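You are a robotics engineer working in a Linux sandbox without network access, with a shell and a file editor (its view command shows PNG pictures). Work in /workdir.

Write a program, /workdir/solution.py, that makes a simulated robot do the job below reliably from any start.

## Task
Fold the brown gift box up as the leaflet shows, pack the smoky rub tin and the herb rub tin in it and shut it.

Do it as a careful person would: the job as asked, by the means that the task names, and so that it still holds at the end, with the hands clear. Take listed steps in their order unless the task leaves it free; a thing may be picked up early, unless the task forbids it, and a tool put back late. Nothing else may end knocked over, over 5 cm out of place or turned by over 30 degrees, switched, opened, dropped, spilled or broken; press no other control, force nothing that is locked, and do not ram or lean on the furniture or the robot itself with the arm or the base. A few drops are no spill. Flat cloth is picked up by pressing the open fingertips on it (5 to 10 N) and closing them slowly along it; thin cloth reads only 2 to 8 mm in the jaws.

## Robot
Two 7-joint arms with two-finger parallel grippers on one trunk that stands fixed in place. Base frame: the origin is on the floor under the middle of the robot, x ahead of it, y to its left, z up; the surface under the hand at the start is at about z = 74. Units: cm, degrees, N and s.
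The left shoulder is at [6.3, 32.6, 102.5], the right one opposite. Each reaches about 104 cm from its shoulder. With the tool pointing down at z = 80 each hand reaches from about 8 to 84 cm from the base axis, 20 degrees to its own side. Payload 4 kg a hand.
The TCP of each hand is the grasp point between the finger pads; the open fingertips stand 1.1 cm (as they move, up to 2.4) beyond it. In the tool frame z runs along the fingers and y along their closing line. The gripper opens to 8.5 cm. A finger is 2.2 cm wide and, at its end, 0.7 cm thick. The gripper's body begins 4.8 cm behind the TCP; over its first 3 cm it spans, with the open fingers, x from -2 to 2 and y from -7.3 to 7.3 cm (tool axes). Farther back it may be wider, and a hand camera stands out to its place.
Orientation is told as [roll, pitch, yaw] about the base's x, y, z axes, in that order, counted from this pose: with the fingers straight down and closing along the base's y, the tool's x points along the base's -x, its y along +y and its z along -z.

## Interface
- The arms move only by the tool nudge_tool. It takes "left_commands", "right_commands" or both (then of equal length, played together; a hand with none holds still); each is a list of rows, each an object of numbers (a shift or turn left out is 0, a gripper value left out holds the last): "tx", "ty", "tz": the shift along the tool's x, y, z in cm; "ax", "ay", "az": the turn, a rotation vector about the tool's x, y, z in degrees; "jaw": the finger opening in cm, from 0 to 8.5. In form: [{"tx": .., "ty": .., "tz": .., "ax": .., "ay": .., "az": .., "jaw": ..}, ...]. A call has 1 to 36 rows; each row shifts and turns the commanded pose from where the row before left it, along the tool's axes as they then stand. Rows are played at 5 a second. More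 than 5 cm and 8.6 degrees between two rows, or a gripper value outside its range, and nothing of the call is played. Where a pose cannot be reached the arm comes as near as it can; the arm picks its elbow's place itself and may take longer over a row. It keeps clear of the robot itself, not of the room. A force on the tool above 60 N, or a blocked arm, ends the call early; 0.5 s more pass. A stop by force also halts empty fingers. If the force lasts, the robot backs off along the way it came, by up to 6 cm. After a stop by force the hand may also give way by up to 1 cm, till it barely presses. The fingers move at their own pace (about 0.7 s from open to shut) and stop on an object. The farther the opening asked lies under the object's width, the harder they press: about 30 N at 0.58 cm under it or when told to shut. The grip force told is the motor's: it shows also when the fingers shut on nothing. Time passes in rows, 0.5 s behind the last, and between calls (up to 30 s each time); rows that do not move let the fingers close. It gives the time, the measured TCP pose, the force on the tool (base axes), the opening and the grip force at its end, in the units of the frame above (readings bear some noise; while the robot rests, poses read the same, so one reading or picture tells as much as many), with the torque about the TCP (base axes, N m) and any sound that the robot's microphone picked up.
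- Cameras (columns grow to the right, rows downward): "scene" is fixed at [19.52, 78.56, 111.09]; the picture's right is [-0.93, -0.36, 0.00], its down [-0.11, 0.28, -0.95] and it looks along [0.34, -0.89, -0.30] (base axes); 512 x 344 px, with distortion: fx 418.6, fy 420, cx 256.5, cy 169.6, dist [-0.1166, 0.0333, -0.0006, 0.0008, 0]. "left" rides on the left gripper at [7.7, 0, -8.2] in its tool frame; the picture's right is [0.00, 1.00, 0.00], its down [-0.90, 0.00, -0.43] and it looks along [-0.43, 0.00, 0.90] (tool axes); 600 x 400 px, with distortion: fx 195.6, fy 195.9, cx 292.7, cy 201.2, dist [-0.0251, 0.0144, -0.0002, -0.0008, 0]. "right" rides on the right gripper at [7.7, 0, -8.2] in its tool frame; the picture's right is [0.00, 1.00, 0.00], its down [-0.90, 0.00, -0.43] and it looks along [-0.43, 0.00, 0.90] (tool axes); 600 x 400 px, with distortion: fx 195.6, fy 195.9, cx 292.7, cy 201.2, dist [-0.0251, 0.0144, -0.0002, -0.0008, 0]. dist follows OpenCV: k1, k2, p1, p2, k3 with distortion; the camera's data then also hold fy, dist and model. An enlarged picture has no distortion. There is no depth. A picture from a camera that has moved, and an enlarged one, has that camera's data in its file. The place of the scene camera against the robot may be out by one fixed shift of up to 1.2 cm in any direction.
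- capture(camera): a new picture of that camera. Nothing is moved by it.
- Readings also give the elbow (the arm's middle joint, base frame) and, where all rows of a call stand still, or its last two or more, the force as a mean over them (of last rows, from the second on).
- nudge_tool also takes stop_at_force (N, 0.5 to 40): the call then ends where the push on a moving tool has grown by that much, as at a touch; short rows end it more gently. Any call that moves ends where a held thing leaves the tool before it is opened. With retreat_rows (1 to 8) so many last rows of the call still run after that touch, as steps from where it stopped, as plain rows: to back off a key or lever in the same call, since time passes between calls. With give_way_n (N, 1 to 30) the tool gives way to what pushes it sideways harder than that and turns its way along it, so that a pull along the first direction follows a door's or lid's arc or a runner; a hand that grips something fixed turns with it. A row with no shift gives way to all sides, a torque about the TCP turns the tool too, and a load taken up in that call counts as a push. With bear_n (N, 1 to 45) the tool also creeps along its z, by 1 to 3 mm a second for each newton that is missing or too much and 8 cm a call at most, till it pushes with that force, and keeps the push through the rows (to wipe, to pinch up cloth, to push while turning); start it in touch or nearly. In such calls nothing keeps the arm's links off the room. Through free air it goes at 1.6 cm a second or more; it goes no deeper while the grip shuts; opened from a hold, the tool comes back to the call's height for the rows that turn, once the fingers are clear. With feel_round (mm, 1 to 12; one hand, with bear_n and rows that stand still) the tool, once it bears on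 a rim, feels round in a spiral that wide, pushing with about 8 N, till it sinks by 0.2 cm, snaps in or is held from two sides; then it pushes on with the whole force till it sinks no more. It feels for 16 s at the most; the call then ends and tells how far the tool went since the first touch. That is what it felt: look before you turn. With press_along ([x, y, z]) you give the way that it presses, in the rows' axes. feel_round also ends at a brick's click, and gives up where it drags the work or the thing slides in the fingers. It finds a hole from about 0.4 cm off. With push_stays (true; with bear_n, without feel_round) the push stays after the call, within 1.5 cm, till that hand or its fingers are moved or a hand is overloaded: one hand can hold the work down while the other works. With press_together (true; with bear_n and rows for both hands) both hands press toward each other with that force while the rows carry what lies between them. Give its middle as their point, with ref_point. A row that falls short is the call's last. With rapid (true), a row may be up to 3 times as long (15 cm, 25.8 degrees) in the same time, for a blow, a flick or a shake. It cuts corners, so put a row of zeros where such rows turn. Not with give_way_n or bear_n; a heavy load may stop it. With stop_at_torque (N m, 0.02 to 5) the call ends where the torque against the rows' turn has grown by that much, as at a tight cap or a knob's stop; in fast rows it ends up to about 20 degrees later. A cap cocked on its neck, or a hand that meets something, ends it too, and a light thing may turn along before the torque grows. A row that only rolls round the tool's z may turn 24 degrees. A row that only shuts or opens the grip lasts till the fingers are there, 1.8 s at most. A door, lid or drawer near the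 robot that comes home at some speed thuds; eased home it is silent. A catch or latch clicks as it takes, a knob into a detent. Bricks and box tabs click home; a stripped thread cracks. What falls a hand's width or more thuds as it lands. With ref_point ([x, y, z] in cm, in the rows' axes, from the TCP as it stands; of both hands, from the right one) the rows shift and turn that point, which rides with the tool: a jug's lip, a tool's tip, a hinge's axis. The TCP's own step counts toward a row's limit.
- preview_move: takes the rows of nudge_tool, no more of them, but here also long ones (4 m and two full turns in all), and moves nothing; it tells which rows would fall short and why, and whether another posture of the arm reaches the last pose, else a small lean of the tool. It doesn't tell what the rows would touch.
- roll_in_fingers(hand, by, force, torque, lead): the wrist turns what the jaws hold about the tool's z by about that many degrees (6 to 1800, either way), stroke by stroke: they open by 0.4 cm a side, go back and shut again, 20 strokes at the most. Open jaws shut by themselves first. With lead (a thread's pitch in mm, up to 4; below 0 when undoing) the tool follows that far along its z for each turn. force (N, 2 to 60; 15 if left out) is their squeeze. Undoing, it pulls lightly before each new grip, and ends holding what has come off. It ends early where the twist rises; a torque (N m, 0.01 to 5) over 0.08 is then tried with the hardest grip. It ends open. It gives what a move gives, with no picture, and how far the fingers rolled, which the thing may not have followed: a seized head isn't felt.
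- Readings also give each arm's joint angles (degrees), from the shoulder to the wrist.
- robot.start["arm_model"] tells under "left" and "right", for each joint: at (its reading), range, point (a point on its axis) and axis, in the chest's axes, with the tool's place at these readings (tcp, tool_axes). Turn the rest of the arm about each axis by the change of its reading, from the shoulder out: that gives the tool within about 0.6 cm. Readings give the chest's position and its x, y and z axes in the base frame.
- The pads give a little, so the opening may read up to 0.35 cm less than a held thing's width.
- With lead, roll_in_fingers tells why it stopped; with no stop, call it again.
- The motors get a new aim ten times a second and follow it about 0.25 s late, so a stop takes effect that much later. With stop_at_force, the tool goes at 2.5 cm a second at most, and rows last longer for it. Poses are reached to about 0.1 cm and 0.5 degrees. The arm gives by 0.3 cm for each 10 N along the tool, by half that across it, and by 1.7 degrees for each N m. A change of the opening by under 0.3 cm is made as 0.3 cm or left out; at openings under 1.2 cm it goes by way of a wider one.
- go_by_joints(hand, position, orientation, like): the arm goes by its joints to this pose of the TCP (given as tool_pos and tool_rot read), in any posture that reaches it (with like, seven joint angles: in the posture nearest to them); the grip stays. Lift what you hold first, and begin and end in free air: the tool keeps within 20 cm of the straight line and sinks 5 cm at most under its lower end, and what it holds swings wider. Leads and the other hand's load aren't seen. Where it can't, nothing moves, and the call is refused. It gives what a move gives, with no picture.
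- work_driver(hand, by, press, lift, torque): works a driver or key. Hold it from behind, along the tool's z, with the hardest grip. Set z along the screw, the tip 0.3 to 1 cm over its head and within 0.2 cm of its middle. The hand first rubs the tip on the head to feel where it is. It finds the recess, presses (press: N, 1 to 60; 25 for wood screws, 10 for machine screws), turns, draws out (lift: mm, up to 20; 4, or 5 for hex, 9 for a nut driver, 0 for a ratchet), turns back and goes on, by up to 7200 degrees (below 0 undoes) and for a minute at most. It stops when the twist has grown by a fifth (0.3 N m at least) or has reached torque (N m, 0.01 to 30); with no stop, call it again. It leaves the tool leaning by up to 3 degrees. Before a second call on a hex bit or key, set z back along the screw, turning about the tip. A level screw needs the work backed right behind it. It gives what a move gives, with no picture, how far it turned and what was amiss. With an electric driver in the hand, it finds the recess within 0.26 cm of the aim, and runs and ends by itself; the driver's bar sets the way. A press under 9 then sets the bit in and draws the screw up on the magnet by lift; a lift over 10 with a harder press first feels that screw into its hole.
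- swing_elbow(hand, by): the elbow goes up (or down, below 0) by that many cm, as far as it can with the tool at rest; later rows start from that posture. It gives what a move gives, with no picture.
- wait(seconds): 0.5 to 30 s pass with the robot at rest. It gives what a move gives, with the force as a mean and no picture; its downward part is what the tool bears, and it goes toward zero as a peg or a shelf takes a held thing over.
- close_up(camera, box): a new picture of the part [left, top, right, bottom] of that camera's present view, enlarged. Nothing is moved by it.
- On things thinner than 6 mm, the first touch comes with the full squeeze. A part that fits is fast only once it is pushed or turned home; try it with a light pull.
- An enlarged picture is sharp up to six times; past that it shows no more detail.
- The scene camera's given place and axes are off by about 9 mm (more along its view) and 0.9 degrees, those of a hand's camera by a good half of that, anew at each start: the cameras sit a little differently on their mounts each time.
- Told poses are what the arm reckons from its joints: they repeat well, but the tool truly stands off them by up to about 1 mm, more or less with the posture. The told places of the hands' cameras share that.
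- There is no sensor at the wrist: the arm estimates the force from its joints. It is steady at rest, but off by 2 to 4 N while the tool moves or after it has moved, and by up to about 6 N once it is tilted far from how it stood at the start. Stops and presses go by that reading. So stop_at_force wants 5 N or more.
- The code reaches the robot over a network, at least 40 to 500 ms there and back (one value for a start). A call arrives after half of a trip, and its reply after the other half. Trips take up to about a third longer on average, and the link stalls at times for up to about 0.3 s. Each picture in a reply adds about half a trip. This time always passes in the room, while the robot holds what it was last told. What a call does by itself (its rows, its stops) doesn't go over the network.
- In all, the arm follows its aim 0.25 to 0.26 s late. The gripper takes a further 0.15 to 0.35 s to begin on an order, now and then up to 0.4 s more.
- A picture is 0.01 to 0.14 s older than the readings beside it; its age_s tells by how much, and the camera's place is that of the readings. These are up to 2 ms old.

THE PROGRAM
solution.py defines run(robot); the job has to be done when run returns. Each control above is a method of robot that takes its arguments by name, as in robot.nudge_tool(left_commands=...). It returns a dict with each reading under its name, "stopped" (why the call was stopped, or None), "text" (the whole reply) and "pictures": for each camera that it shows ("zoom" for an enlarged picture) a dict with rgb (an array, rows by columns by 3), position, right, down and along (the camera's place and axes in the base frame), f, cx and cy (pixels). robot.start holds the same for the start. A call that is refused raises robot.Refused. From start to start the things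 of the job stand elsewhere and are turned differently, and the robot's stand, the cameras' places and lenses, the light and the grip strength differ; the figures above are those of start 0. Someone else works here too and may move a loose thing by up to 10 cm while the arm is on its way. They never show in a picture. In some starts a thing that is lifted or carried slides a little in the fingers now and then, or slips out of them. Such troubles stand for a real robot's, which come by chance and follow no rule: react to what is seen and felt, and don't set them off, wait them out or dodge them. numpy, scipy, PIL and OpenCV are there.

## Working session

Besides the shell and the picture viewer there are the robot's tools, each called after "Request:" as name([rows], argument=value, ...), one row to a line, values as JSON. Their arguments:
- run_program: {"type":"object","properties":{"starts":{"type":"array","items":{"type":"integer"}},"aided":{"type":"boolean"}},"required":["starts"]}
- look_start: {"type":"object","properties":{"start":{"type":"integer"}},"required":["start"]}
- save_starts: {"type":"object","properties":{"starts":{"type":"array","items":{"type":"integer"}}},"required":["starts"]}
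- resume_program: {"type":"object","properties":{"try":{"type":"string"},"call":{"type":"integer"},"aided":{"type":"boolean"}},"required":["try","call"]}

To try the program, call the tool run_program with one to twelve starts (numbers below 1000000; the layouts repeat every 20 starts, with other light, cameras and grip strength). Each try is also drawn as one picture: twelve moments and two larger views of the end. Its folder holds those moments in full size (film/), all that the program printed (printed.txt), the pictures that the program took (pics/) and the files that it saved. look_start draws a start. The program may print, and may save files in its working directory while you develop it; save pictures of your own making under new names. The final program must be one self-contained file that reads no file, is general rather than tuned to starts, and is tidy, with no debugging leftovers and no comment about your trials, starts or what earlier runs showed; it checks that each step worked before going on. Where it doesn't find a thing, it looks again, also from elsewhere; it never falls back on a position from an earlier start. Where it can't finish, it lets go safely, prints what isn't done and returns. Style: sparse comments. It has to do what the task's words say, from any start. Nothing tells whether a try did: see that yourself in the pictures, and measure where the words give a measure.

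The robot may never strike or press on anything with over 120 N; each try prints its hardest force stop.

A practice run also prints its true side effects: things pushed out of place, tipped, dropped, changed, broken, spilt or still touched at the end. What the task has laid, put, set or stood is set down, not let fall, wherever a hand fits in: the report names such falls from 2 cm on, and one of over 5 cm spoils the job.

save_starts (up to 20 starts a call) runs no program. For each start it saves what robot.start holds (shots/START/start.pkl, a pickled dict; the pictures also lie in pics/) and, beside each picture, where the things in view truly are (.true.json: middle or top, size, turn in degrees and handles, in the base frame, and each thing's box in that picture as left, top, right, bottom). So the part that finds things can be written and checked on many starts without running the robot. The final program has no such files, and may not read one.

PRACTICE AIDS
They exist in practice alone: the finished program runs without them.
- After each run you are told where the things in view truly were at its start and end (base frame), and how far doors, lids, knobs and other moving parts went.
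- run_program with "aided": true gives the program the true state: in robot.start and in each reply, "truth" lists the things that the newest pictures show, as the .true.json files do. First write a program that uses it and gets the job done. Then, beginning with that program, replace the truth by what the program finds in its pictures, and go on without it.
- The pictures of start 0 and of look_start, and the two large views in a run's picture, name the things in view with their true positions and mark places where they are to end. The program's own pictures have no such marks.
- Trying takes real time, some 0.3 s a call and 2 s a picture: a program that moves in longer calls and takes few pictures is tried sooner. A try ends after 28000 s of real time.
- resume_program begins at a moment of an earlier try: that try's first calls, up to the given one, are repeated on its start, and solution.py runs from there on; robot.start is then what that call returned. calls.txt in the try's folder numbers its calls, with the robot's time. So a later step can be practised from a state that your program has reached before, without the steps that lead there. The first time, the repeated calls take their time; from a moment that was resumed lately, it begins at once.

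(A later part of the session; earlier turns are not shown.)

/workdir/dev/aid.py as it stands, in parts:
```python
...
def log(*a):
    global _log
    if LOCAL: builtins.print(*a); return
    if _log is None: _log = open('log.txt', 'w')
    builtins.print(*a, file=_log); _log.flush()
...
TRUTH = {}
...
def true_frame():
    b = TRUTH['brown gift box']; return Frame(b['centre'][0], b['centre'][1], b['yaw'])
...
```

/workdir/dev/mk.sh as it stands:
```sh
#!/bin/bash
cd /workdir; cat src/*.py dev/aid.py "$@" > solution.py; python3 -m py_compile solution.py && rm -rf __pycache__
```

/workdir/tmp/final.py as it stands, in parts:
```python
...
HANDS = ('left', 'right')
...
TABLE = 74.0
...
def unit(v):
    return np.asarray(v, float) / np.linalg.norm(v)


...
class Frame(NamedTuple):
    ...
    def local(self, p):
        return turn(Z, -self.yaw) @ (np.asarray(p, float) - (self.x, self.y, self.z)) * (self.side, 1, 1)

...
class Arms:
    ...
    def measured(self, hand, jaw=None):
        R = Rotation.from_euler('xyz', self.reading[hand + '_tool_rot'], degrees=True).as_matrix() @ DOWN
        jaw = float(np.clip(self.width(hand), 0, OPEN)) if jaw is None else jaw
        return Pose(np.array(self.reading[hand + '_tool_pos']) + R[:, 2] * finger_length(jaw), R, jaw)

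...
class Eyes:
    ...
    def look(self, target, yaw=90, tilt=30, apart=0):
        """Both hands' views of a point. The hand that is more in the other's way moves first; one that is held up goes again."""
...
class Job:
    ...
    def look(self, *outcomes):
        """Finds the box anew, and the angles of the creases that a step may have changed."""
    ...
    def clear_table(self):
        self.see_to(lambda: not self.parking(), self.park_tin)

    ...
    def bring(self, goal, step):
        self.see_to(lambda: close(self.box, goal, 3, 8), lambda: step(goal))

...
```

View /workdir/runs/041_start185/film.png

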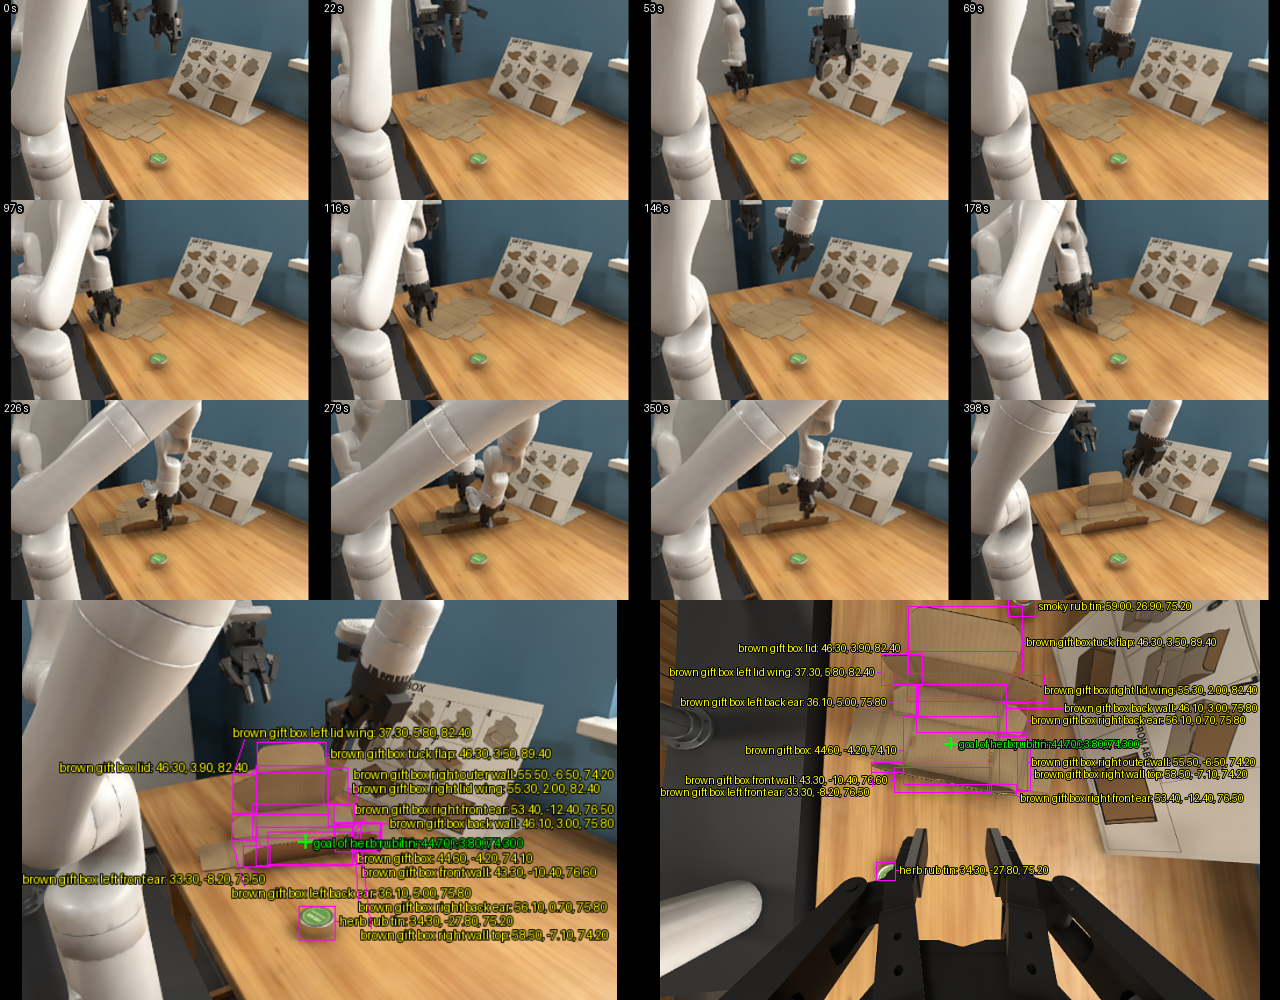

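```bash
cd /workdir && cat dev/aid.py | head -90; ls runs/041_start185/pics | grep png | tr '\n' ' '; sed -n 1,56p runs/041_start185/calls.txt | tr '\n' ';'
```

```text
# ---------------- dev helpers
import builtins, time as _time
_log = None
def log(*a):
    global _log
    if LOCAL: builtins.print(*a); return
    if _log is None: _log = open('log.txt', 'w')
    builtins.print(*a, file=_log); _log.flush()
LOCAL = globals().get('LOCAL', False)
TRUTH = {}
def _take(rep):
    for t in rep.get('truth', []): TRUTH[t['name'].replace('brown gift box ', '')] = t
_note = Arms.note
def _note2(self, reply):
    _note(self, reply); _take(reply)
    if not LOCAL and 'click' in reply['text']: log('  TEXT', [l for l in reply['text'].split('\n') if 'click' in l])
    if reply['stopped']: log('  STOP', reply['stopped'][:90])
    if not LOCAL:
        for k in reply:
            if k not in self.robot.start and k != 'truth' and 'stop' not in k and 'joints allow' not in k and 'mean force' not in k: log('  KEY', k, reply[k])
Arms.note = _note2
def true_frame():
    b = TRUTH['brown gift box']; return Frame(b['centre'][0], b['centre'][1], b['yaw'])
_shown = {}
def _new(key, v, tol):
    if key in _shown and np.abs(np.subtract(v, _shown[key])).max() < tol: return False
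    _shown[key] = v; return True
def angles(full=False):
    if 'brown gift box' not in TRUTH: return ''
    b = TRUTH['brown gift box']
    if full: _shown.clear()
    for n, t in TRUTH.items():
        if 'now' in t: _shown.setdefault(n, 0)
    out = [f"{''.join(w[0] for w in n.split()).upper()}={t['now']:.0f}" for n, t in TRUTH.items() if 'now' in t and _new(n, t['now'], 1.8)]
    if _new('box', [*b['centre'], b['yaw'] / 5, b['tilt'] / 5], 0.25): out.append(f"box({b['centre'][0]:.1f},{b['centre'][1]:.1f},{b['centre'][2] - 74.15:.1f}) {b['yaw']:.0f} t{b['tilt']}")
    return ' '.join(out)
def say(arms, tag, *views, **kw):
    L = arms.reading
    if not LOCAL: _take(arms.robot.start) if not TRUTH else 0
    out = []
    for h in HANDS:
        e = np.linalg.norm(arms.measured(h, arms.aim[h].jaw).tip - arms.aim[h].tip); F = arms.force(h); q = np.array(L[h + '_joint angles']); lim = arms.linkage[h].limits
        s = [f"F{','.join(str(round(v)) for v in F)}"] * bool(_new(h + 'F', F, 5)) + [f'w{arms.width(h):.2f}'] * bool(not (LOCAL and arms.aim[h].jaw == 0 and arms.reading[h + '_grasp_force'] < 29) and _new(h + 'w', arms.width(h), .1)) + [f'e{e:.1f}'] * bool(e > .6)
        s += [f'q{j + 1}={q[j]:.0f}' for j in range(7) if min(q[j] - lim[j, 0], lim[j, 1] - q[j]) < 10] + [f'q{np.round(q).astype(int)}'] * JOINTS
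        if s: out.append(h[0].upper() + ':' + ' '.join(s))
    if 'bear' in tag or 'fold_back' in tag: out.append(str([np.round(true_frame().local(arms.measured(h).tip), 2).tolist() + [round(arms.force(h)[2])] for h in HANDS if arms.aim[h].tip[2] > TABLE + 6]))
    log(f"{''.join(w[:4] for w in tag.rstrip('0123456789').split('_')) + tag[len(tag.rstrip('0123456789')):]} {L['t']:.0f}s", angles(), *out, arms.heard, *(['|', arms.robot.hits()] if LOCAL else []))
    arms.heard = arms.heard if 'lock' in tag else ''
    if LOCAL:
        if views and SNAP: arms.robot.snap(tag, views, **kw)
    elif views and PICS: zoom(arms, kw.get('at', (0, 0, 4)), kw.get('half', 13))
JOINTS = False; SNAP = True; PICS = True
def zoom(arms, at, half, cam='scene'):
    c = arms.robot.start['pictures'].get(cam) if cam == 'scene' else None
    if c is None:
        c = arms.robot.capture(camera=cam)['pictures'][cam]
        if cam == 'scene': arms.robot.start['pictures'][cam] = c
    d = true_frame().point(at) - c['position']; z = d @ c['along']
    u = c['cx'] + c['f'] * (d @ c['right']) / z; v = c['cy'] + c['f'] * (d @ c['down']) / z; k = c['f'] * half / z
    H, W = c['rgb'].shape[:2]
    _take(arms.robot.close_up(camera=cam, box=[max(0, u - k * 1.5), max(0, v - k), min(W, u + k * 1.5), min(H, v + k)]))

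import sys as _sys
VIEW = {}
QUIET = ('travel', 'rise', 'swing', 'move_tin', 'pick_tin')
_move = Arms.move
def _move2(self, paths, **k):
    f = _sys._getframe(1)
    if f.f_code.co_name == 'go': f = f.f_back
    name = f.f_code.co_name; n = _move2.count[name] = _move2.count.get(name, 0) + 1 if _move2.last == name else 1
    if name not in QUIET: _move2.last = name
    try: return _move(self, paths, **k)
    finally:
        if not LOCAL:
            with open('aims.txt', 'a') as out: out.write(repr((self.reading['t'], {h: [np.round(self.aim[h].tip, 4).tolist(), np.round(self.aim[h].R, 6).tolist(), float(self.aim[h].jaw)] for h in HANDS})) + '\n')
        if name not in QUIET:
            tag = f'{name}{n}'; v = VIEW.get(tag) or VIEW.get(name) or ((), {})
            say(self, tag, *v[0], **v[1])
_move2.count = {}; _move2.last = None
Arms.move = _move2
def tin_at(n): return np.array(TRUTH[n + ' rub tin']['centre'])
import pickle as _pickle
def true_folds(): return {n.replace('tuck flap', 'tuck').replace('lid wing', 'wing'): t['now'] for n, t in TRUTH.items() if 'now' in t}
def short(n): return ''.join(w[0] for w in n.split()).upper()
def record(kind, **data):
    if not LOCAL:
        with open('rec.pk', 'ab') as out: _pickle.dump((kind, data), out)
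def key(views): return [tuple(np.round(v.told_place, 2)) for v in views]
OVERRIDE = False
000_left.png 000_right.png 000_scene.png 005_left.png 006_right.png 010_left.png 011_right.png 017_left.png 020_left.png 036_left.png 037_right.png 044_left.png 045_right.png 055_left.png 057_right.png 064_left.png 065_right.png 076_left.png 077_right.png 084_left.png 085_right.png 106_left.png 107_right.png 112_left.png 113_right.png 148_left.png 149_right.png 154_left.png 155_right.png 160_left.png 161_right.png 165_left.png 166_right.png 170_left.png 171_right.png 175_left.png 176_right.png 180_left.png 181_right.png 1 10.4 s nudge_tool;2 16.2 s nudge_tool;3 16.6 s capture;4 17.1 s capture;5 21.5 s nudge_tool;6 25.6 s nudge_tool;7 26.0 s capture;8 26.6 s capture;9 40.8 s nudge_tool;10 43.7 s nudge_tool;11 44.9 s nudge_tool;12 45.3 s capture;13 47.0 s nudge_tool;14 47.4 s capture;15 49.3 s nudge_tool;16 51.5 s nudge_tool;17 52.5 s nudge_tool;18 53.8 s nudge_tool;19 56.7 s nudge_tool;20 58.6 s nudge_tool;21 60.2 s nudge_tool;22 62.3 s nudge_tool;23 64.0 s nudge_tool;24 66.9 s nudge_tool;25 69.2 s nudge_tool;26 69.5 s capture;27 70.1 s capture;28 72.8 s nudge_tool;29 75.1 s nudge_tool;30 79.1 s nudge_tool;31 83.2 s nudge_tool;32 83.5 s capture;33 84.1 s capture;34 87.0 s nudge_tool;35 90.2 s nudge_tool;36 91.6 s nudge_tool;37 93.8 s nudge_tool;38 96.7 s nudge_tool;39 99.5 s nudge_tool;40 101.7 s nudge_tool;41 102.1 s capture;42 102.7 s capture;43 109.2 s nudge_tool;44 111.5 s nudge_tool;45 115.5 s nudge_tool;46 119.5 s nudge_tool;47 119.8 s capture;48 120.4 s capture;49 123.3 s nudge_tool;50 126.5 s nudge_tool;51 128.0 s nudge_tool;52 130.0 s nudge_tool;53 133.5 s nudge_tool;54 136.3 s nudge_tool;55 138.5 s nudge_tool;56 138.9 s capture;
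```

View /workdir/runs/041_start198/film.png

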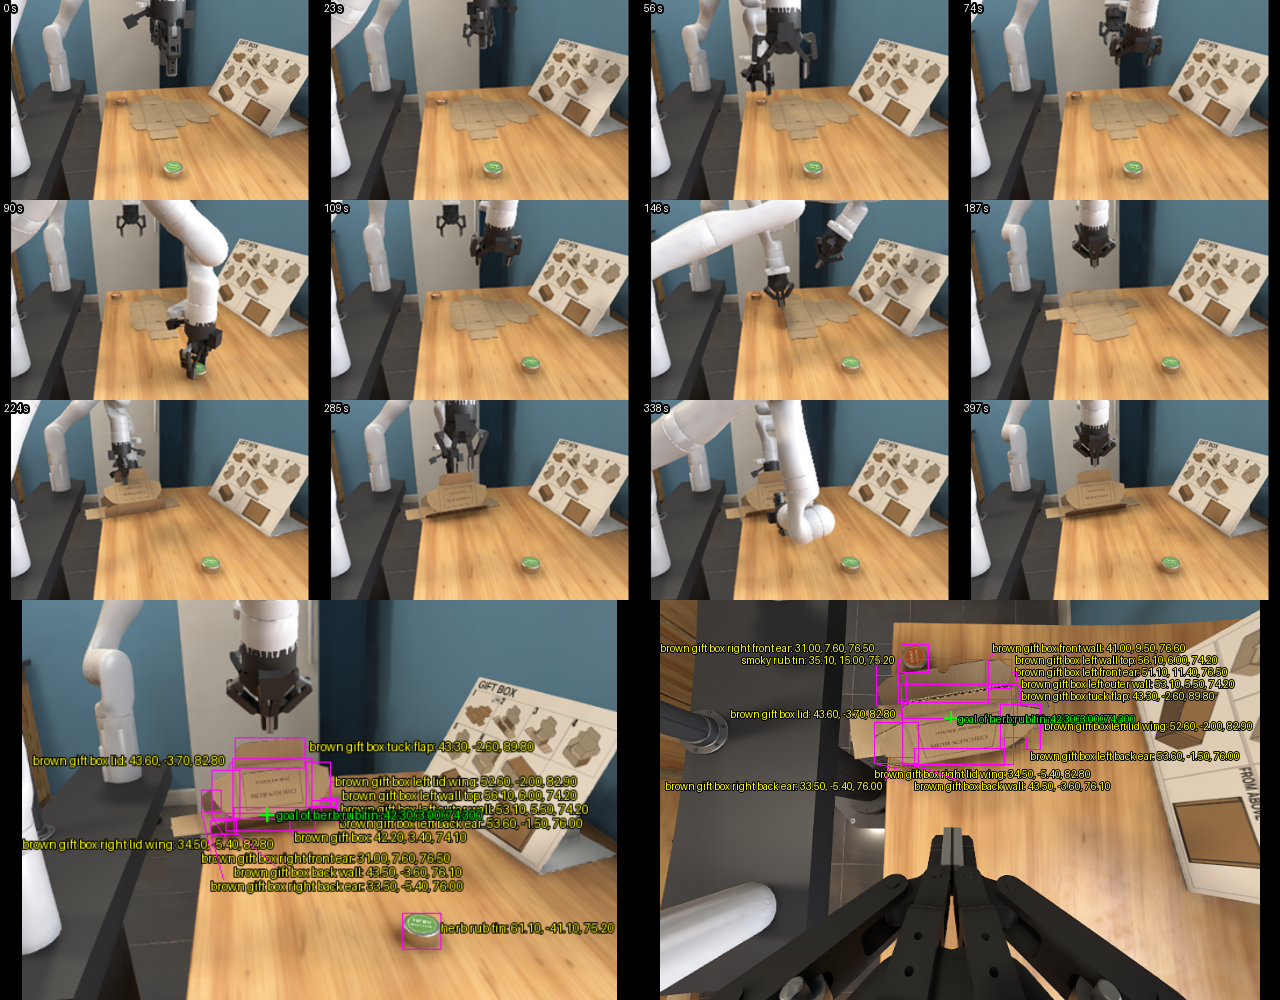

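```bash
cd /workdir && sed -n 90,200p dev/aid.py; grep -hE '^(clampflatlid|clamflatlid|foldbackwall|beardown|takehand)' runs/040_start164/log.txt | cut -c1-230 | head -30
```

```text
OVERRIDE = False
_view = Eyes.view
def _view2(self, hand, reply=None):
    reply = reply or self.arms.robot.capture(camera=hand); _take(reply); v = _view(self, hand, reply)
    record('view', key=key([v])[0], hand=hand, spheres=v.spheres, t=self.arms.reading['t'], truth=dict(TRUTH), error=v.error.copy(), fresh=[t['name'] for t in reply.get('truth', [])])
    return v
Eyes.view = _view2
def state(job):
    p = job.plan
    return dict(t=job.arms.reading['t'], box=tuple(job.box), folds=job.folds, tins=job.tins, locked=job.locked, errors=job.eyes.errors,
                plan=p and (tuple(p.handle), p.bearing, p.camera, tuple(p.back), tuple(p.sides), tuple(p.closing), p.closer, p.swept[::7].astype(np.float16)),
                bench=(job.bench.inside.astype(np.float16), job.bench.clear.astype(np.float16)), aim={h: tuple(job.arms.aim[h]) for h in HANDS})
def compare(job, tag, names=()):
    if 'brown gift box' not in TRUTH: return log(tag, f"{job.arms.reading['t']:.0f}s", np.round(job.box[:3], 1), *[f'{short(n)}={job.folds[n]:.0f}' for n in names])
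    T, F = true_frame(), true_folds(); d = T.local(job.box.point((0, 0, 0)))
    wrong = [n for n in F if abs(job.folds.get(n, 0) - F[n]) > 7]
    bad = max(abs(d[0]), abs(d[1])) > 0.35 or abs(wrap(job.box.yaw - T.yaw)) > 2 or any(n in names for n in wrong)
    log(f"== {tag} {job.arms.reading['t']:.0f}s err {d[0]:.2f} {d[1]:.2f} {wrap(job.box.yaw - T.yaw):.1f}", *[f'{short(n)}={job.folds.get(n, 0):.0f}/{F[n]:.0f}' for n in wrong], 'BAD' * bool(bad))
    if OVERRIDE and bad: job.box = T; job.folds = {**job.folds, **F}
_look = Job.look
def _look2(self, *outcomes):
    expected = outcomes[0] if outcomes else {}
    try: _look(self, *outcomes)
    except Failed:
        if not OVERRIDE: raise
        log('LOOK FAILED'); self.box = true_frame(); self.folds = {**self.folds, **true_folds()}
    compare(self, f'look q{_locate2.q:.2f} {_locate2.t:.0f}cpu', expected); record('state', **state(self))
Job.look = _look2
_locate = locate
def _locate2(views, box, before, expected):
    t = _time.process_time(); out = _locate(views, box, before, expected); _locate2.q, _locate2.t = out[2], _time.process_time() - t
    record('locate', views=key(views), box=tuple(box), before=dict(before), expected=list(expected), out=(tuple(out[0]), dict(out[1]), out[2]))
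    return out
_locate2.q = _locate2.t = 0
locate = _locate2
_survey = Job.survey
def _survey2(self):
    _take(self.arms.robot.start); _survey(self); compare(self, f'survey {len(self.views)}'); log('   errors', *[np.round(e, 2) for e in self.eyes.errors.values()])
Job.survey = _survey2
_plan = make_plan
def make_plan(*a):
    p = _plan(*a); log('   plan', p.handle.hand, int(p.handle.camera[0]), p.bearing, p.camera, *[np.round(f[:3]).astype(int) for f in p[3:6]], p.closer); return p
_find = find_tin
def find_tin(views, name, *a):
    p = _find(views, name, *a)
    if name + ' rub tin' in TRUTH:
        d = None if p is None else np.round(p[:2] - tin_at(name)[:2], 1)
        if p is None or np.abs(d).max() > 0.25: log('   tin', name, len(views), d, np.round(tin_at(name), 1))
    return p
if not LOCAL:
    def print(*a): log('PRINT', *a); builtins.print(*a)
_run = run
def run(robot):
    try: _run(robot)
    except Exception:
        import traceback; log(traceback.format_exc())
    if TRUTH: log('END', angles(True))
def load_state(job, s):
    job.box, job.folds, job.tins, job.locked = Frame(*s['box']), dict(s['folds']), dict(s['tins']), set(s['locked'])
    for h in HANDS:
        job.eyes.errors[h][:] = s['errors'][h]; job.arms.aim[h] = job.arms.wanted[h] = Pose(*s['aim'][h])
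    p = s['plan']; job.plan = p and Plan(Handle(*p[0]), p[1], p[2], *[Frame(*f) for f in p[3:6]], p[6], p[7].astype(float))
    job.bench = Bench.__new__(Bench); job.bench.points = grid(Bench.LOW, Bench.HIGH, Bench.STEP, TABLE); job.bench.inside, job.bench.clear = (a.astype(float) for a in s['bench'])
def go_on(job):
    """Runs the steps from a loaded state on."""
    job.survey = lambda: None; seek = job.seek_tin; job.seek_tin = lambda *n: None
    if job.locked or job.folds.get('left front ear', 0) > 30:
        bring = job.bring; job.clear_table = lambda: None; job.bring = lambda g, s: bring(g, s) if g is job.plan.closing else None
    if job.folds.get('tuck', 0) > 30: job.packed = lambda n: True
    try:
        for part in job.steps():
            if 'front wall' in part: job.seek_tin = seek; job.views = job.views or [job.eyes.view(h) for h in HANDS]
    except Failed as e: log('NOT DONE', part, e)
    if TRUTH: log('END', angles(True))
_swing = Arms.swing
def _swing2(self, hand, pose, posture):
    q = np.round(self.reading[hand + '_joint angles']).astype(int); ok = _swing(self, hand, pose, posture)
    log('   swing', hand, ok, q, np.round(posture).astype(int), _sys._getframe(2).f_code.co_name); return ok
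Arms.swing = _swing2
_check = Job.check_place
def _check2(self):
    seen = []; view = self.eyes.view
    self.eyes.view = lambda h: (seen.append(view(h)), seen[-1])[1]
    try: _check(self)
    except Failed:
        log('CHECK FAILED')
        if not OVERRIDE or not close(true_frame(), self.box, 0.8, 3): raise
    finally:
        self.eyes.view = view
        if not LOCAL:
            card = Card(self.folds); near = best_frame(seen, card, self.box); record('check', views=key(seen), box=tuple(self.box), folds=dict(self.folds))
            log(f'   check {match(seen, card, near):.2f} {math.dist(near[:2], self.box[:2]):.1f} {wrap(near.yaw - self.box.yaw):.0f}')
Job.check_place = _check2
_wait = Arms.wait
def _wait2(self, s): _wait(self, s); say(self, 'wait')
Arms.wait = _wait2
takehand1 122s  R:w4.00 
takehand2 124s FW=76 R:w0.29 
clamflatlid1 130s FW=36 box(44.1,-4.1,5.4) -12 t8 L:w7.99 
clamflatlid2 132s  
clamflatlid3 134s TF=2 L=10 FW=31 BW=4 box(44.1,-4.0,5.0) -12 t2 L:w0.32 
clamflatlid4 136s TF=-0 L=24 FW=88 BW=14 box(44.2,-4.3,0.6) -11 t7 L:F4,6,0 R:F-4,-6,0 
foldbackwall1 140s L=16 FW=80 BW=74 box(44.2,-4.1,0.0) -11 t0 [[-2.79, 6.88, 13.81, 2]] 
foldbackwall2 143s TF=-3 L=-28 FW=60 BW=126 L:F2,-1,11 e0.7 R:F-3,0,2 [[-2.71, 0.68, 12.84, 11]] 
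foldbackwall3 145s TF=-6 L=-41 LBE=-10 BW=143 RBE=-10 L:F-2,-1,27 w0.43 e1.7 [[-2.7, -0.9, 11.62, 27]] 
beardown1 146s L=-46 LBE=-21 BW=147 RBE=-21 L:e2.0 [[-2.69, -1.08, 11.32, 30]] 
beardown2 147s L=-49 LBE=-29 BW=150 RBE=-29 L:F-4,-2,32 e2.1 [[-2.7, -1.08, 11.11, 32]] 
beardown3 149s L=-52 LBE=-39 BW=153 RBE=-39 L:e2.1 [[-2.7, -1.17, 10.88, 32]] 
beardown4 150s TF=-4 L=-58 LBE=-54 BW=157 RBE=-54 L:e2.0 [[-2.71, -1.12, 10.53, 31]] 
beardown5 151s L=-65 LBE=-74 BW=162 RBE=-74 L:w0.32 e1.8 [[-2.66, -1.17, 10.06, 29]] 
beardown6 152s LBE=-79 RBE=-79 L:e2.2 [[-2.67, -1.22, 9.97, 33]] 
beardown7 153s  L:F-6,0,40 e2.3 [[-2.66, -1.27, 9.93, 40]] 
beardown8 154s  L:e2.1 [[-2.66, -1.22, 9.95, 37]] 
beardown9 155s  L:F-4,-1,34 e2.0 [[-2.78, -1.14, 9.96, 34]] 
foldbackwall1 174s TF=1 L=-21 LBE=-45 FW=75 BW=91 RBE=-45 L:F4,-2,0 [[-2.7, 8.15, 13.35, 0]] 
foldbackwall2 176s L=-29 BW=93 L:w2.99 [[-3.06, 8.19, 13.33, 1]] 
foldbackwall3 178s L=-31 [[-2.98, 11.21, 21.81, 0]] 
takehand1 205s  R:w4.00 
takehand2 207s FW=76 R:w0.29 
takehand1 235s  R:w4.00 
takehand2 237s FW=76 R:w0.29 
takehand1 344s L=-33 L:w3.96 
takehand2 346s FW=76 L:w0.29 
takehand1 440s  L:w4.00 
takehand2 442s FW=76 box(47.6,-2.4,0.0) -92 t0 L:w0.29 
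takehand1 522s L=-35 R:w4.07 
```

```bash
cd /workdir && cat > tmp/stop.py <<'EOF'

_say = say
def say(arms, tag, *a, **k):
    _say(arms, tag, *a, **k)
    if ('clam' in tag or 'fold_back' in tag) and 'lid' in TRUTH:
        c, t = np.array(TRUTH['lid']['centre']), np.array(TRUTH['tuck flap']['centre']); d = unit(t - c)
        h = min(HANDS, key=lambda h: math.dist(arms.measured(h).tip, t)); m = arms.measured(h); r = m.tip - c
        log(f'      in lid: depth {4.975 - r @ d:.2f} off {(r - d * (r @ d)) @ m.R[:, 1]:.2f} slant {math.degrees(math.asin(d @ m.R[:, 1])):.0f} grip', *[round(arms.reading[x + '_grasp_force']) for x in HANDS], np.round(c, 1), np.round(t, 1))
    if 'lift' in tag or 'take_handle' in tag or 'carry' in tag or 'clam' in tag or 'overfold' in tag:
        log('      tips', *[np.round(true_frame().local(arms.measured(h).tip), 1) for h in HANDS], *[np.round(arms.reading[h + '_joint angles']).astype(int) for h in HANDS if 'lift' in tag])
_steps = Job.steps
def _steps2(self):
    for part in _steps(self):
        if 'ears' in part:
            self.clear_table(); self.bring(self.plan.sides, self.shift); self.eyes.look(np.array([60, 0, TABLE])); log('leaflet', TRUTH.get('gift box leaflet')); return
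        yield part
Job.steps = _steps2
EOF
dev/mk.sh tmp/stop.py
```

```text
(no output)
```

Request:
run_program(starts=[185,198,193], aided=true)

```text
start 185: the program ran to its end; ended at 272 s after 108 calls; force stops 0; side effects: none; picture: runs/042_start185/film.png
truly, at the start (base frame, cm): brown gift box middle [35.3, 3.8, 74.1], turned -72.0 degrees; smoky rub tin middle [34.3, 26.9, 75.2], turned 145.0 degrees; brown gift box inside top [35.7, 3.9, 74.3], turned -72.0 degrees; herb rub tin middle [34.3, -27.8, 75.2], turned 106.0 degrees; brown gift box right inner wall middle [40.5, -12.6, 74.1], turned to -0.0 degrees (shut 90.0, open 0.0); brown gift box right wall top middle [39.6, -9.7, 74.1], turned to -0.0 degrees (shut 90.0, open 0.0); brown gift box right outer wall middle [38.6, -6.8, 74.1], turned to -0.0 degrees (shut 90.0, open 0.0); brown gift box left lid wing middle [47.5, 17.3, 74.1], turned to 0.0 degrees (shut 90.0, open 0.0); brown gift box right back ear middle [45.8, -3.6, 74.1], turned to 0.0 degrees (shut 90.0, open 0.0); brown gift box left back ear middle [39.6, 15.9, 74.1], turned to 0.0 degrees (shut 90.0, open 0.0); brown gift box right front ear middle [31.0, -8.3, 74.1], turned to -0.0 degrees (shut 90.0, open 0.0); brown gift box left inner wall middle [30.1, 20.2, 74.1], turned to -0.0 degrees (shut 90.0, open 0.0); brown gift box right lid wing middle [53.0, -0.2, 74.1], turned to 0.0 degrees (shut 90.0, open 0.0); brown gift box left wall top middle [31.0, 17.3, 74.1], turned to -0.0 degrees (shut 90.0, open 0.0); brown gift box left outer wall middle [31.9, 14.4, 74.1], turned to -0.0 degrees (shut 90.0, open 0.0); brown gift box lid middle [50.2, 8.5, 74.1], turned to -0.0 degrees (shut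 90.0, open 0.0)
truly, at the end (base frame, cm): brown gift box middle [48.0, -2.2, 74.1], turned -90.0 degrees; smoky rub tin middle [59.0, 26.8, 75.2], turned 145.0 degrees; brown gift box inside top [48.4, -2.2, 74.3], turned -90.0 degrees; herb rub tin middle [34.3, -27.8, 75.2], turned 106.0 degrees; brown gift box right lid wing middle [55.7, -11.4, 84.0], turned to 0.2 degrees (shut 90.0, open 0.0); brown gift box tuck flap middle [59.4, -2.2, 90.3], turned to 1.3 degrees (shut 90.0, open 0.0); brown gift box left lid wing middle [55.8, 7.0, 84.0], turned to 0.1 degrees (shut 90.0, open 0.0); brown gift box lid middle [55.7, -2.2, 83.9], turned to -30.6 degrees (shut 90.0, open 0.0); brown gift box right back ear middle [54.7, -11.7, 76.7], turned to -45.3 degrees (shut 90.0, open 0.0); brown gift box left back ear middle [54.7, 7.4, 76.7], turned to -45.2 degrees (shut 90.0, open 0.0); brown gift box right inner wall middle [47.9, -19.3, 74.2], turned to -0.0 degrees (shut 90.0, open 0.0); brown gift box right wall top middle [47.9, -16.3, 74.2], turned to -0.0 degrees (shut 90.0, open 0.0); brown gift box left inner wall middle [48.0, 15.0, 74.2], turned to -0.0 degrees (shut 90.0, open 0.0); brown gift box right outer wall middle [47.9, -13.3, 74.2], turned to 0.3 degrees (shut 90.0, open 0.0); brown gift box back wall middle [53.1, -2.2, 76.9], turned to 89.6 degrees (shut 90.0, open 0.0); brown gift box left wall top middle [48.0, 12.0, 74.2], turned to -0.0 degrees (shut 90.0, open 0.0)
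truly, parts that move: brown gift box right inner wall turns from 90 (shut) to 0 (open) degrees: -0 at the start, -0 to -0 on the way, -0 at the end; brown gift box right wall top turns from 90 (shut) to 0 (open) degrees: -0 at the start, -0 to -0 on the way, -0 at the end; brown gift box right outer wall turns from 90 (shut) to 0 (open) degrees: -0 at the start, -0 to 1.1 on the way, 0.3 at the end; brown gift box left lid wing turns from 90 (shut) to 0 (open) degrees: 0 at the start, 0 to 0.1 on the way, 0.1 at the end; brown gift box right back ear turns from 90 (shut) to 0 (open) degrees: 0 at the start, -78.8 to 0.3 on the way, -45.3 at the end; brown gift box left back ear turns from 90 (shut) to 0 (open) degrees: 0 at the start, -78.8 to 0.1 on the way, -45.2 at the end; brown gift box right front ear turns from 90 (shut) to 0 (open) degrees: -0 at the start, -0 to 0.1 on the way, 0 at the end; brown gift box left inner wall turns from 90 (shut) to 0 (open) degrees: -0 at the start, -0 to -0 on the way, -0 at the end

start 198: the program ran to its end; ended at 509 s after 223 calls; force stops 0; side effects: none; picture: runs/042_start198/film.png
truly, at the start (base frame, cm): brown gift box middle [51.1, -3.8, 74.1], turned -89.0 degrees; smoky rub tin middle [37.5, 8.0, 75.2], turned 98.0 degrees; brown gift box inside top [51.5, -3.8, 74.3], turned -89.0 degrees; herb rub tin middle [50.5, -41.3, 75.2], turned -24.0 degrees; brown gift box left wall top middle [50.9, 10.4, 74.1], turned to -0.0 degrees (shut 90.0, open 0.0); brown gift box left inner wall middle [50.8, 13.4, 74.1], turned to -0.0 degrees (shut 90.0, open 0.0); brown gift box left outer wall middle [50.9, 7.3, 74.1], turned to -0.0 degrees (shut 90.0, open 0.0); brown gift box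 left back ear middle [58.7, 6.6, 74.1], turned to 0.0 degrees (shut 90.0, open 0.0); brown gift box left front ear middle [43.2, 6.3, 74.1], turned to -0.0 degrees (shut 90.0, open 0.0); brown gift box left lid wing middle [66.6, 5.6, 74.1], turned to 0.0 degrees (shut 90.0, open 0.0); brown gift box back wall middle [59.0, -3.7, 74.1], turned to -0.0 degrees (shut 90.0, open 0.0); brown gift box front wall middle [43.2, -3.9, 74.1], turned to 0.0 degrees (shut 90.0, open 0.0); brown gift box lid middle [66.7, -3.5, 74.1], turned to -0.0 degrees (shut 90.0, open 0.0); brown gift box right inner wall middle [51.4, -21.0, 74.1], turned to -0.0 degrees (shut 90.0, open 0.0); brown gift box right wall top middle [51.3, -18.0, 74.1], turned to -0.0 degrees (shut 90.0, open 0.0); brown gift box tuck flap middle [74.1, -3.4, 74.1], turned to -0.0 degrees (shut 90.0, open 0.0)
truly, at the end (base frame, cm): brown gift box middle [41.9, 3.1, 74.1], turned -169.0 degrees; smoky rub tin middle [35.1, 15.0, 75.2], turned 98.0 degrees; brown gift box inside top [42.0, 2.7, 74.3], turned -169.0 degrees; herb rub tin middle [61.1, -41.0, 75.2], turned -24.0 degrees; brown gift box tuck flap middle [43.5, -5.1, 88.8], turned to -33.4 degrees (shut 90.0, open 0.0); brown gift box lid middle [43.6, -5.5, 81.8], turned to 73.6 degrees (shut 90.0, open 0.0); brown gift box right lid wing middle [34.5, -7.3, 81.8], turned to -1.4 degrees (shut 90.0, open 0.0); brown gift box front wall middle [40.7, 9.3, 76.6], turned to 65.3 degrees (shut 90.0, open 0.0); brown gift box left front ear middle [50.8, 11.2, 76.5], turned to -0.1 degrees (shut 90.0, open 0.0); brown gift box left lid wing middle [52.6, -3.8, 81.8], turned to -1.4 degrees (shut 90.0, open 0.0); brown gift box right front ear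 middle [30.7, 7.3, 76.5], turned to -0.0 degrees (shut 90.0, open 0.0); brown gift box back wall middle [43.3, -4.3, 75.5], turned to 30.1 degrees (shut 90.0, open 0.0); brown gift box right back ear middle [33.3, -6.1, 75.5], turned to 0.3 degrees (shut 90.0, open 0.0); brown gift box left outer wall middle [52.8, 5.2, 74.2], turned to 0.4 degrees (shut 90.0, open 0.0); brown gift box left wall top middle [55.8, 5.8, 74.2], turned to -0.0 degrees (shut 90.0, open 0.0); brown gift box left back ear middle [53.4, -2.2, 75.5], turned to 0.1 degrees (shut 90.0, open 0.0)
truly, parts that move: brown gift box left wall top turns from 90 (shut) to 0 (open) degrees: -0 at the start, -0 to -0 on the way, -0 at the end; brown gift box left inner wall turns from 90 (shut) to 0 (open) degrees: -0 at the start, -0 to -0 on the way, -0 at the end; brown gift box left outer wall turns from 90 (shut) to 0 (open) degrees: -0 at the start, -0 to 1.2 on the way, 0.4 at the end; brown gift box left back ear turns from 90 (shut) to 0 (open) degrees: 0 at the start, 0 to 0.2 on the way, 0.1 at the end; brown gift box left front ear turns from 90 (shut) to 0 (open) degrees: -0 at the start, -0.1 to 0.1 on the way, -0.1 at the end; brown gift box left lid wing turns from 90 (shut) to 0 (open) degrees: 0 at the start, -1.6 to 0.1 on the way, -1.4 at the end; brown gift box back wall turns from 90 (shut) to 0 (open) degrees: -0 at the start, -0 to 81.9 on the way, 30.1 at the end; brown gift box front wall turns from 90 (shut) to 0 (open) degrees: 0 at the start, 0 to 85.7 on the way, 65.3 at the end
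Not done, from folding the back wall on: it did not work in several tries

start 193: the program ran to its end; ended at 274 s after 127 calls; force stops 0; side effects: none; picture: runs/042_start193/film.png
truly, at the start (base frame, cm): brown gift box middle [37.8, 0.3, 74.1], turned -161.0 degrees; smoky rub tin middle [37.7, 16.8, 75.2], turned -68.0 degrees; brown gift box inside top [37.9, -0.1, 74.3], turned -161.0 degrees; herb rub tin middle [29.2, -41.2, 75.2], turned -3.0 degrees; brown gift box left inner wall middle [54.0, 5.9, 74.1], turned to -0.0 degrees (shut 90.0, open 0.0); brown gift box left wall top middle [51.2, 4.9, 74.1], turned to -0.0 degrees (shut 90.0, open 0.0); brown gift box left outer wall middle [48.2, 3.9, 74.1], turned to -0.0 degrees (shut 90.0, open 0.0); brown gift box left front ear middle [44.9, 10.9, 74.1], turned to -0.0 degrees (shut 90.0, open 0.0); gift box leaflet middle [71.7, -4.2, 87.3], turned -93.0 degrees; brown gift box left back ear middle [50.0, -3.7, 74.1], turned to 0.0 degrees (shut 90.0, open 0.0); brown gift box front wall middle [35.2, 7.7, 74.1], turned to 0.0 degrees (shut 90.0, open 0.0); brown gift box tuck flap middle [45.3, -21.5, 74.1], turned to -0.0 degrees (shut 90.0, open 0.0); brown gift box back wall middle [40.3, -7.2, 74.1], turned to -0.0 degrees (shut 90.0, open 0.0); brown gift box left lid wing middle [51.6, -11.6, 74.1], turned to 0.0 degrees (shut 90.0, open 0.0); brown gift box lid middle [42.9, -14.5, 74.1], turned to -0.0 degrees (shut 90.0, open 0.0); brown gift box right lid wing middle [34.2, -17.6, 74.1], turned to 0.0 degrees (shut 90.0, open 0.0)
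truly, at the end (base frame, cm): brown gift box middle [48.0, -1.8, 74.1], turned -90.0 degrees; smoky rub tin middle [33.1, 17.1, 75.2], turned -68.0 degrees; brown gift box inside top [48.4, -1.8, 74.3], turned -90.0 degrees; herb rub tin middle [34.9, -43.9, 75.2], turned -3.0 degrees; brown gift box right lid wing middle [56.0, -11.0, 83.9], turned to 0.0 degrees (shut 90.0, open 0.0); brown gift box tuck flap middle [59.9, -1.8, 90.0], turned to 0.5 degrees (shut 90.0, open 0.0); brown gift box left lid wing middle [56.0, 7.4, 83.9], turned to 0.4 degrees (shut 90.0, open 0.0); brown gift box lid middle [55.9, -1.8, 83.8], turned to -31.6 degrees (shut 90.0, open 0.0); brown gift box right back ear middle [54.8, -11.4, 76.7], turned to -45.2 degrees (shut 90.0, open 0.0); gift box leaflet middle [71.7, -4.2, 87.3], turned -93.0 degrees; brown gift box left back ear middle [54.8, 7.8, 76.7], turned to -45.3 degrees (shut 90.0, open 0.0); brown gift box right inner wall middle [48.0, -19.0, 74.2], turned to -0.0 degrees (shut 90.0, open 0.0); brown gift box right wall top middle [48.0, -16.0, 74.2], turned to -0.0 degrees (shut 90.0, open 0.0); brown gift box left inner wall middle [48.0, 15.4, 74.2], turned to -0.0 degrees (shut 90.0, open 0.0); brown gift box right outer wall middle [48.0, -12.9, 74.2], turned to 0.2 degrees (shut 90.0, open 0.0); brown gift box left wall top middle [48.0, 12.4, 74.2], turned to -0.0 degrees (shut 90.0, open 0.0)
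truly, parts that move: brown gift box left inner wall turns from 90 (shut) to 0 (open) degrees: -0 at the start, -0 to -0 on the way, -0 at the end; brown gift box left wall top turns from 90 (shut) to 0 (open) degrees: -0 at the start, -0 to -0 on the way, -0 at the end; brown gift box left outer wall turns from 90 (shut) to 0 (open) degrees: -0 at the start, -0 to 1.1 on the way, 0.4 at the end; brown gift box left front ear turns from 90 (shut) to 0 (open) degrees: -0 at the start, -0.2 to -0 on the way, -0.2 at the end; brown gift box left back ear turns from 90 (shut) to 0 (open) degrees: 0 at the start, -78.8 to 0.4 on the way, -45.3 at the end; brown gift box front wall turns from 90 (shut) to 0 (open) degrees: 0 at the start, 0 to 87.6 on the way, 65.2 at the end; brown gift box tuck flap turns from 90 (shut) to 0 (open) degrees: -0 at the start, -6.4 to 1.8 on the way, 0.5 at the end; brown gift box back wall turns from 90 (shut) to 0 (open) degrees: -0 at the start, -0 to 163.8 on the way, 88.8 at the end
```

```bash
cd /workdir; for n in 198; do cut -c1-200 runs/042_start$n/log.txt | grep -vE '^(beardown[2-8]|taketin|settin)' | head -120; done
```

```text
   swing right True [  29   24   54   88  -20   78 -152] [-17  46 -80  72  45  96 -73] look
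   swing right True [-16  44 -75  72  42  94 -71] [-23  34 -29  83 -16  67  94] look
== survey 6 33s err -0.02 -0.05 0.0 
   errors [-0.02  0.11  0.16  0.33  0.41 -0.4 ] [-0.05 -0.1  -0.58 -0.37 -0.19  0.7 ]
   tin herb 6 [0.1 0.3] [ 50.5 -41.3  75.2]
   plan left 1 30 1 [ 42   2 192] [ 50 -12 270] [ 46 -21 315] right
   tin herb 6 [0.1 0.3] [ 50.5 -41.3  75.2]
   tin herb 6 [0.1 0.3] [ 50.5 -41.3  75.2]
== look q0.70 0cpu 76s err -0.03 -0.05 0.1 
   tin herb 2 None [ 50.5 -41.3  75.2]
   tin herb 2 None [ 50.5 -41.3  75.2]
== look q0.70 0cpu 102s err -0.03 -0.05 0.1 
   tin herb 2 [0.  1.2] [ 61.1 -41.   75.2]
   check 0.62 0.0 0
liftfronwall1 120s  L:w4.01 R:F-7,-8,30 w0.00 e1.5 
      tips [-2.6 -9.9  0.2] [-0.5  2.6  0.4] [ 42  44  -8 102  20  32  25] [  23   70   14   49  -35   89 -125]
liftfronwall2 123s box(51.5,-3.7,-0.1) -89 t0 L:F-13,4,10 w4.32 e1.0 R:F0,-6,26 e1.6 
      tips [-2.4 -8.5  0.2] [-0.5  2.6  0.4] [ 39  46 -10  98  19  35  28] [  23   70   14   49  -35   89 -125]
liftfronwall3 127s FW=5 L:F2,2,2 w4.03 R:e1.7 
      tips [-2.3 -9.8  0.2] [-0.5  2.6  0.3] [ 41  44  -9 100  20  33  26] [  23   70   14   49  -35   89 -125]
liftfronwall4 131s FW=46 L:F-10,2,3 w4.25 e0.7 R:e1.7 
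      tips [-2.3 -6.8  3.5] [-0.6  2.6  0.3] [ 37  43 -12  94  18  41  31] [  23   70   14   49  -35   88 -125]
liftfronwall5 133s FW=72 L:w4.13 R:e1.7 
      tips [-2.4 -4.6  2.4] [-0.6  2.6  0.3] [ 36  46 -11  92  19  41  32] [  23   70   14   49  -35   89 -125]
liftfronwall6 135s FW=82 L:F5,1,-1 w0.31 e0.6 R:e1.7 
      tips [-2.4 -5.4  2. ] [-0.6  2.6  0.3] [ 37  45 -10  95  20  38  30] [  23   70   14   49  -35   89 -125]
liftfronwall7 137s box(51.2,-3.6,-0.1) -89 t0 L:F-2,2,2 R:F0,-2,-1 q6=112 
      tips [-2.4 -5.4  1.9] [ 2.9  8.1 11.7] [ 37  45 -10  94  19  38  30] [  17   72   14   21  -35  112 -134]
  KEY right hand out of reach, approached as far as the arm can row 1 (row 1: joint 6 at its end (1 is at the shoulder); short by 0.9 cm and 0.0 degrees)
  KEY right hand out of reach, approached as far as the arm can row 1 (row 1: joint 6 at its end (1 is at the shoulder); short by 1.3 cm and 1.0 degrees)
  KEY right hand out of reach, approached as far as the arm can row 1 (row 1: joint 6 at its end (1 is at the shoulder); short by 3.0 cm and 1.0 degrees)
  KEY right hand out of reach, approached as far as the arm can row 1 (row 1: joint 6 at its end (1 is at the shoulder); short by 3.0 cm and 1.0 degrees)
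  KEY right hand out of reach, approached as far as the arm can row 1 (row 1: joint 6 at its end (1 is at the shoulder); short by 2.8 cm and 1.0 degrees)
  KEY right hand out of reach, approached as far as the arm can row 1 (row 1: joint 6 at its end (1 is at the shoulder); short by 2.6 cm and 1.0 degrees)
  KEY right hand out of reach, approached as far as the arm can row 1 (row 1: joint 6 at its end (1 is at the shoulder); short by 2.4 cm and 1.0 degrees)
  KEY right hand out of reach, approached as far as the arm can row 1 (row 1: joint 6 at its end (1 is at the shoulder); short by 2.2 cm and 1.0 degrees)
  KEY right hand out of reach, approached as far as the arm can row 1 (row 1: joint 6 at its end (1 is at the shoulder); short by 1.1 cm and 2.0 degrees)
  KEY right hand out of reach, approached as far as the arm can row 1 (row 1: joint 6 at its end (1 is at the shoulder); short by 3.3 cm and 3.0 degrees)
   swing right True [  16   72   13   18  -36  115 -136] [-26  13 -23  97   6  71  91] stand_aside
carr1 168s FW=70 box(42.2,2.1,-0.1) -168 t0 
      tips [-2.4 -5.7  1.9] [ 6.5 39.4 26. ]
over1 174s  
      tips [-2.3 -5.7  1.9] [ 6.5 39.4 26. ]
drophand1 175s FW=65 L:w3.00 
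drophand2 177s  
== look q0.68 1cpu 184s err 0.14 0.02 -0.2 
   check 0.68 0.0 0
takehand1 197s  L:w4.01 
      tips [-2.5 -6.4  1.4] [ 5.3 33.7 26. ]
takehand2 199s FW=76 L:w0.29 
      tips [-2.5 -5.5  1.7] [ 5.2 33.9 26. ]
clamflatlid1 205s FW=36 box(42.0,2.5,5.4) -169 t8 R:w8.04 
      in lid: depth -11.91 off -2.07 slant 10 grip 21 0 [ 45.  -12.7  81.7] [ 46.4 -19.9  82.8]
      tips [-2.5 -6.5  5.7] [ 2.6 31.9 12.3]
clamflatlid2 208s  
      in lid: depth 0.07 off -0.08 slant 10 grip 21 0 [ 45.  -12.8  81.8] [ 46.4 -20.   82.8]
      tips [-2.6 -6.5  5.8] [ 2.7 20.3  8.5]
clamflatlid3 209s BW=4 FW=31 L=9 TF=3 box(42.1,2.4,4.9) -169 t3 L:F0,2,-3 R:w0.31 
      in lid: depth 1.26 off 0.07 slant 2 grip 21 21 [ 45.  -12.8  81.2] [ 46.3 -19.7  83.2]
      tips [-2.5 -6.5  5.7] [ 2.8 19.1  8.1]
clamflatlid4 211s BW=14 FW=86 L=27 TF=-1 box(42.0,2.6,0.4) -169 t5 L:F-1,9,0 
      in lid: depth 1.21 off -0.05 slant -1 grip 21 21 [ 44.7 -10.9  80.5] [ 45.7 -15.9  85.8]
      tips [-2.6 -5.4  1.8] [ 2.7 16.4  9.2]
foldbackwall1 216s BW=65 FW=80 TF=-4 box(42.0,2.4,-0.1) -169 t0 R:F0,-7,5 [[2.76, 7.06, 13.84, 5]] 
      in lid: depth 1.24 off -0.13 slant -2 grip 21 21 [43.4 -4.7 84.1] [43.4 -4.6 91.5]
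foldbackwall2 219s BW=82 FW=60 L=42 TF=-27 L:F-1,3,-1 R:F1,-3,12 w0.79 e0.7 [[2.81, 0.69, 12.83, 12]] 
      in lid: depth 1.09 off -0.90 slant -18 grip 21 26 [42.7 -0.8 83.7] [42.1  2.2 90.3]
foldbackwall3 221s BW=68 L=76 TF=-47 R:F2,-3,7 w1.08 [[2.8, -0.46, 10.33, 7]] 
      in lid: depth 1.12 off -1.21 slant -32 grip 21 25 [42.7 -0.7 82.2] [41.9  3.5 87.5]
beardown1 222s BW=65 L=83 TF=-51 [[2.8, -0.48, 9.72, 8]] 
beardown9 232s BW=42 L=126 TF=-72 R:F0,1,0 w0.31 [] 
wait 246s  
foldbackwall1 252s BW=35 FW=75 L=63 TF=-28 [[2.74, 8.24, 13.24, -2]] 
      in lid: depth -0.06 off -0.69 slant -19 grip 21 21 [43.8 -6.5 82.2] [43.8 -6.6 89.4]
foldbackwall2 253s TF=-33 R:w3.00 [[3.02, 8.33, 13.31, -2]] 
      in lid: depth -0.13 off -0.77 slant -18 grip 21 0 [44.  -6.5 82.2] [44.  -6.7 89.3]
foldbackwall3 255s  [[3.01, 11.39, 21.76, -1]] 
      in lid: depth -8.56 off 1.72 slant -17 grip 21 0 [43.9 -6.5 82.3] [44.  -6.8 89.3]
drophand1 257s FW=65 L:w3.00 
drophand2 258s  
== look q0.43 2cpu 267s err 0.12 -0.01 -0.5 BW=68/35 L=5/63 T=0/-33 BAD
   check 0.44 0.0 0
takehand1 283s  L:w4.01 
      tips [-2.5 -6.4  1.3] [ 5.2 33.8 26. ]
takehand2 284s FW=76 L:w0.29 
      tips [-2.4 -5.5  1.6] [ 4.6 34.1 26. ]
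clamraislid1 290s  R:w7.01 
      in lid: depth -0.61 off 0.89 slant -15 grip 21 0 [43.9 -6.3 82.2] [43.9 -6.5 89.3]
      tips [-2.4 -5.5  1.6] [ 3.  10.1 13.7]
clamraislid2 292s BW=26 L=66 TF=-19 R:w0.29 
      in lid: depth -0.45 off -0.41 slant -13 grip 21 21 [44.1 -7.3 81.6] [44.2 -7.7 88.8]
      tips [-2.4 -5.5  1.6] [ 3.   9.8 13. ]
foldbackwall1 294s BW=37 L=69 [[3.07, 6.7, 13.77, -4]] 
      in lid: depth -0.58 off -0.44 slant -12 grip 21 21 [43.7 -5.5 82.4] [43.4 -4.3 89.6]
foldbackwall2 298s BW=50 FW=63 L=86 TF=-42 box(42.0,2.6,0.2) -169 t3 [[3.09, 0.97, 12.08, 0]] 
      in lid: depth -0.34 off -0.81 slant -29 grip 21 20 [42.9 -2.1 82.3] [42.1  1.8 87.9]
foldbackwall3 300s BW=53 FW=60 L=98 TF=-55 box(42.0,2.5,-0.1) -169 t0 [[3.1, -0.44, 9.89, 0]] 
      in lid: depth -0.18 off -0.89 slant -38 grip 21 21 [42.7 -1.4 81. ] [41.8  3.1 85.7]
beardown1 301s BW=50 L=103 TF=-57 [[3.11, -0.4, 9.35, -2]] 
beardown9 311s L=132 TF=-73 [] 
wait 326s  
foldbackwall1 331s BW=31 FW=75 L=68 TF=-29 [[3.04, 8.5, 13.33, -2]] 
      in lid: depth -0.46 off -0.63 slant -19 grip 21 21 [43.8 -6.4 81.9] [43.8 -6.5 89. ]
foldbackwall2 333s TF=-33 R:w3.00 [[3.12, 8.43, 13.3, -1]] 
      in lid: depth -0.42 off -0.53 slant -20 grip 21 0 [43.8 -6.3 81.9] [43.8 -6.3 89. ]
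foldbackwall3 334s  [[3.06, 11.53, 21.77, 1]] 
      in lid: depth -8.79 off 2.48 slant -20 grip 21 0 [43.8 -6.2 82. ] [43.8 -6.2 89. ]
drophand1 336s FW=65 L:w3.00 
drophand2 338s  
== look q0.44 2cpu 347s err 0.19 -0.01 0.4 LBE=-8/0 BW=65/32 L=11/69 T=0/-33 BAD
   check 0.44 0.4 0
takehand1 362s  L:w4.01 
      tips [-2.4 -6.5  1.2] [ 4.7 33.9 26. ]
takehand2 364s BW=33 FW=76 L:w0.29 
      tips [-2.5 -5.4  1.5] [ 4.5 34.3 26. ]
clamraislid1 370s  R:w7.03 
      in lid: depth -0.73 off 1.51 slant -16 grip 21 0 [43.6 -5.8 82. ] [43.6 -5.6 89.1]
      tips [-2.5 -5.4  1.5] [ 2.9 10.1 13.8]
clamraislid2 372s BW=23 TF=-17 R:w0.29 
      in lid: depth -0.85 off -0.36 slant -11 grip 21 20 [43.9 -7.1 81.3] [44.  -7.4 88.6]
```

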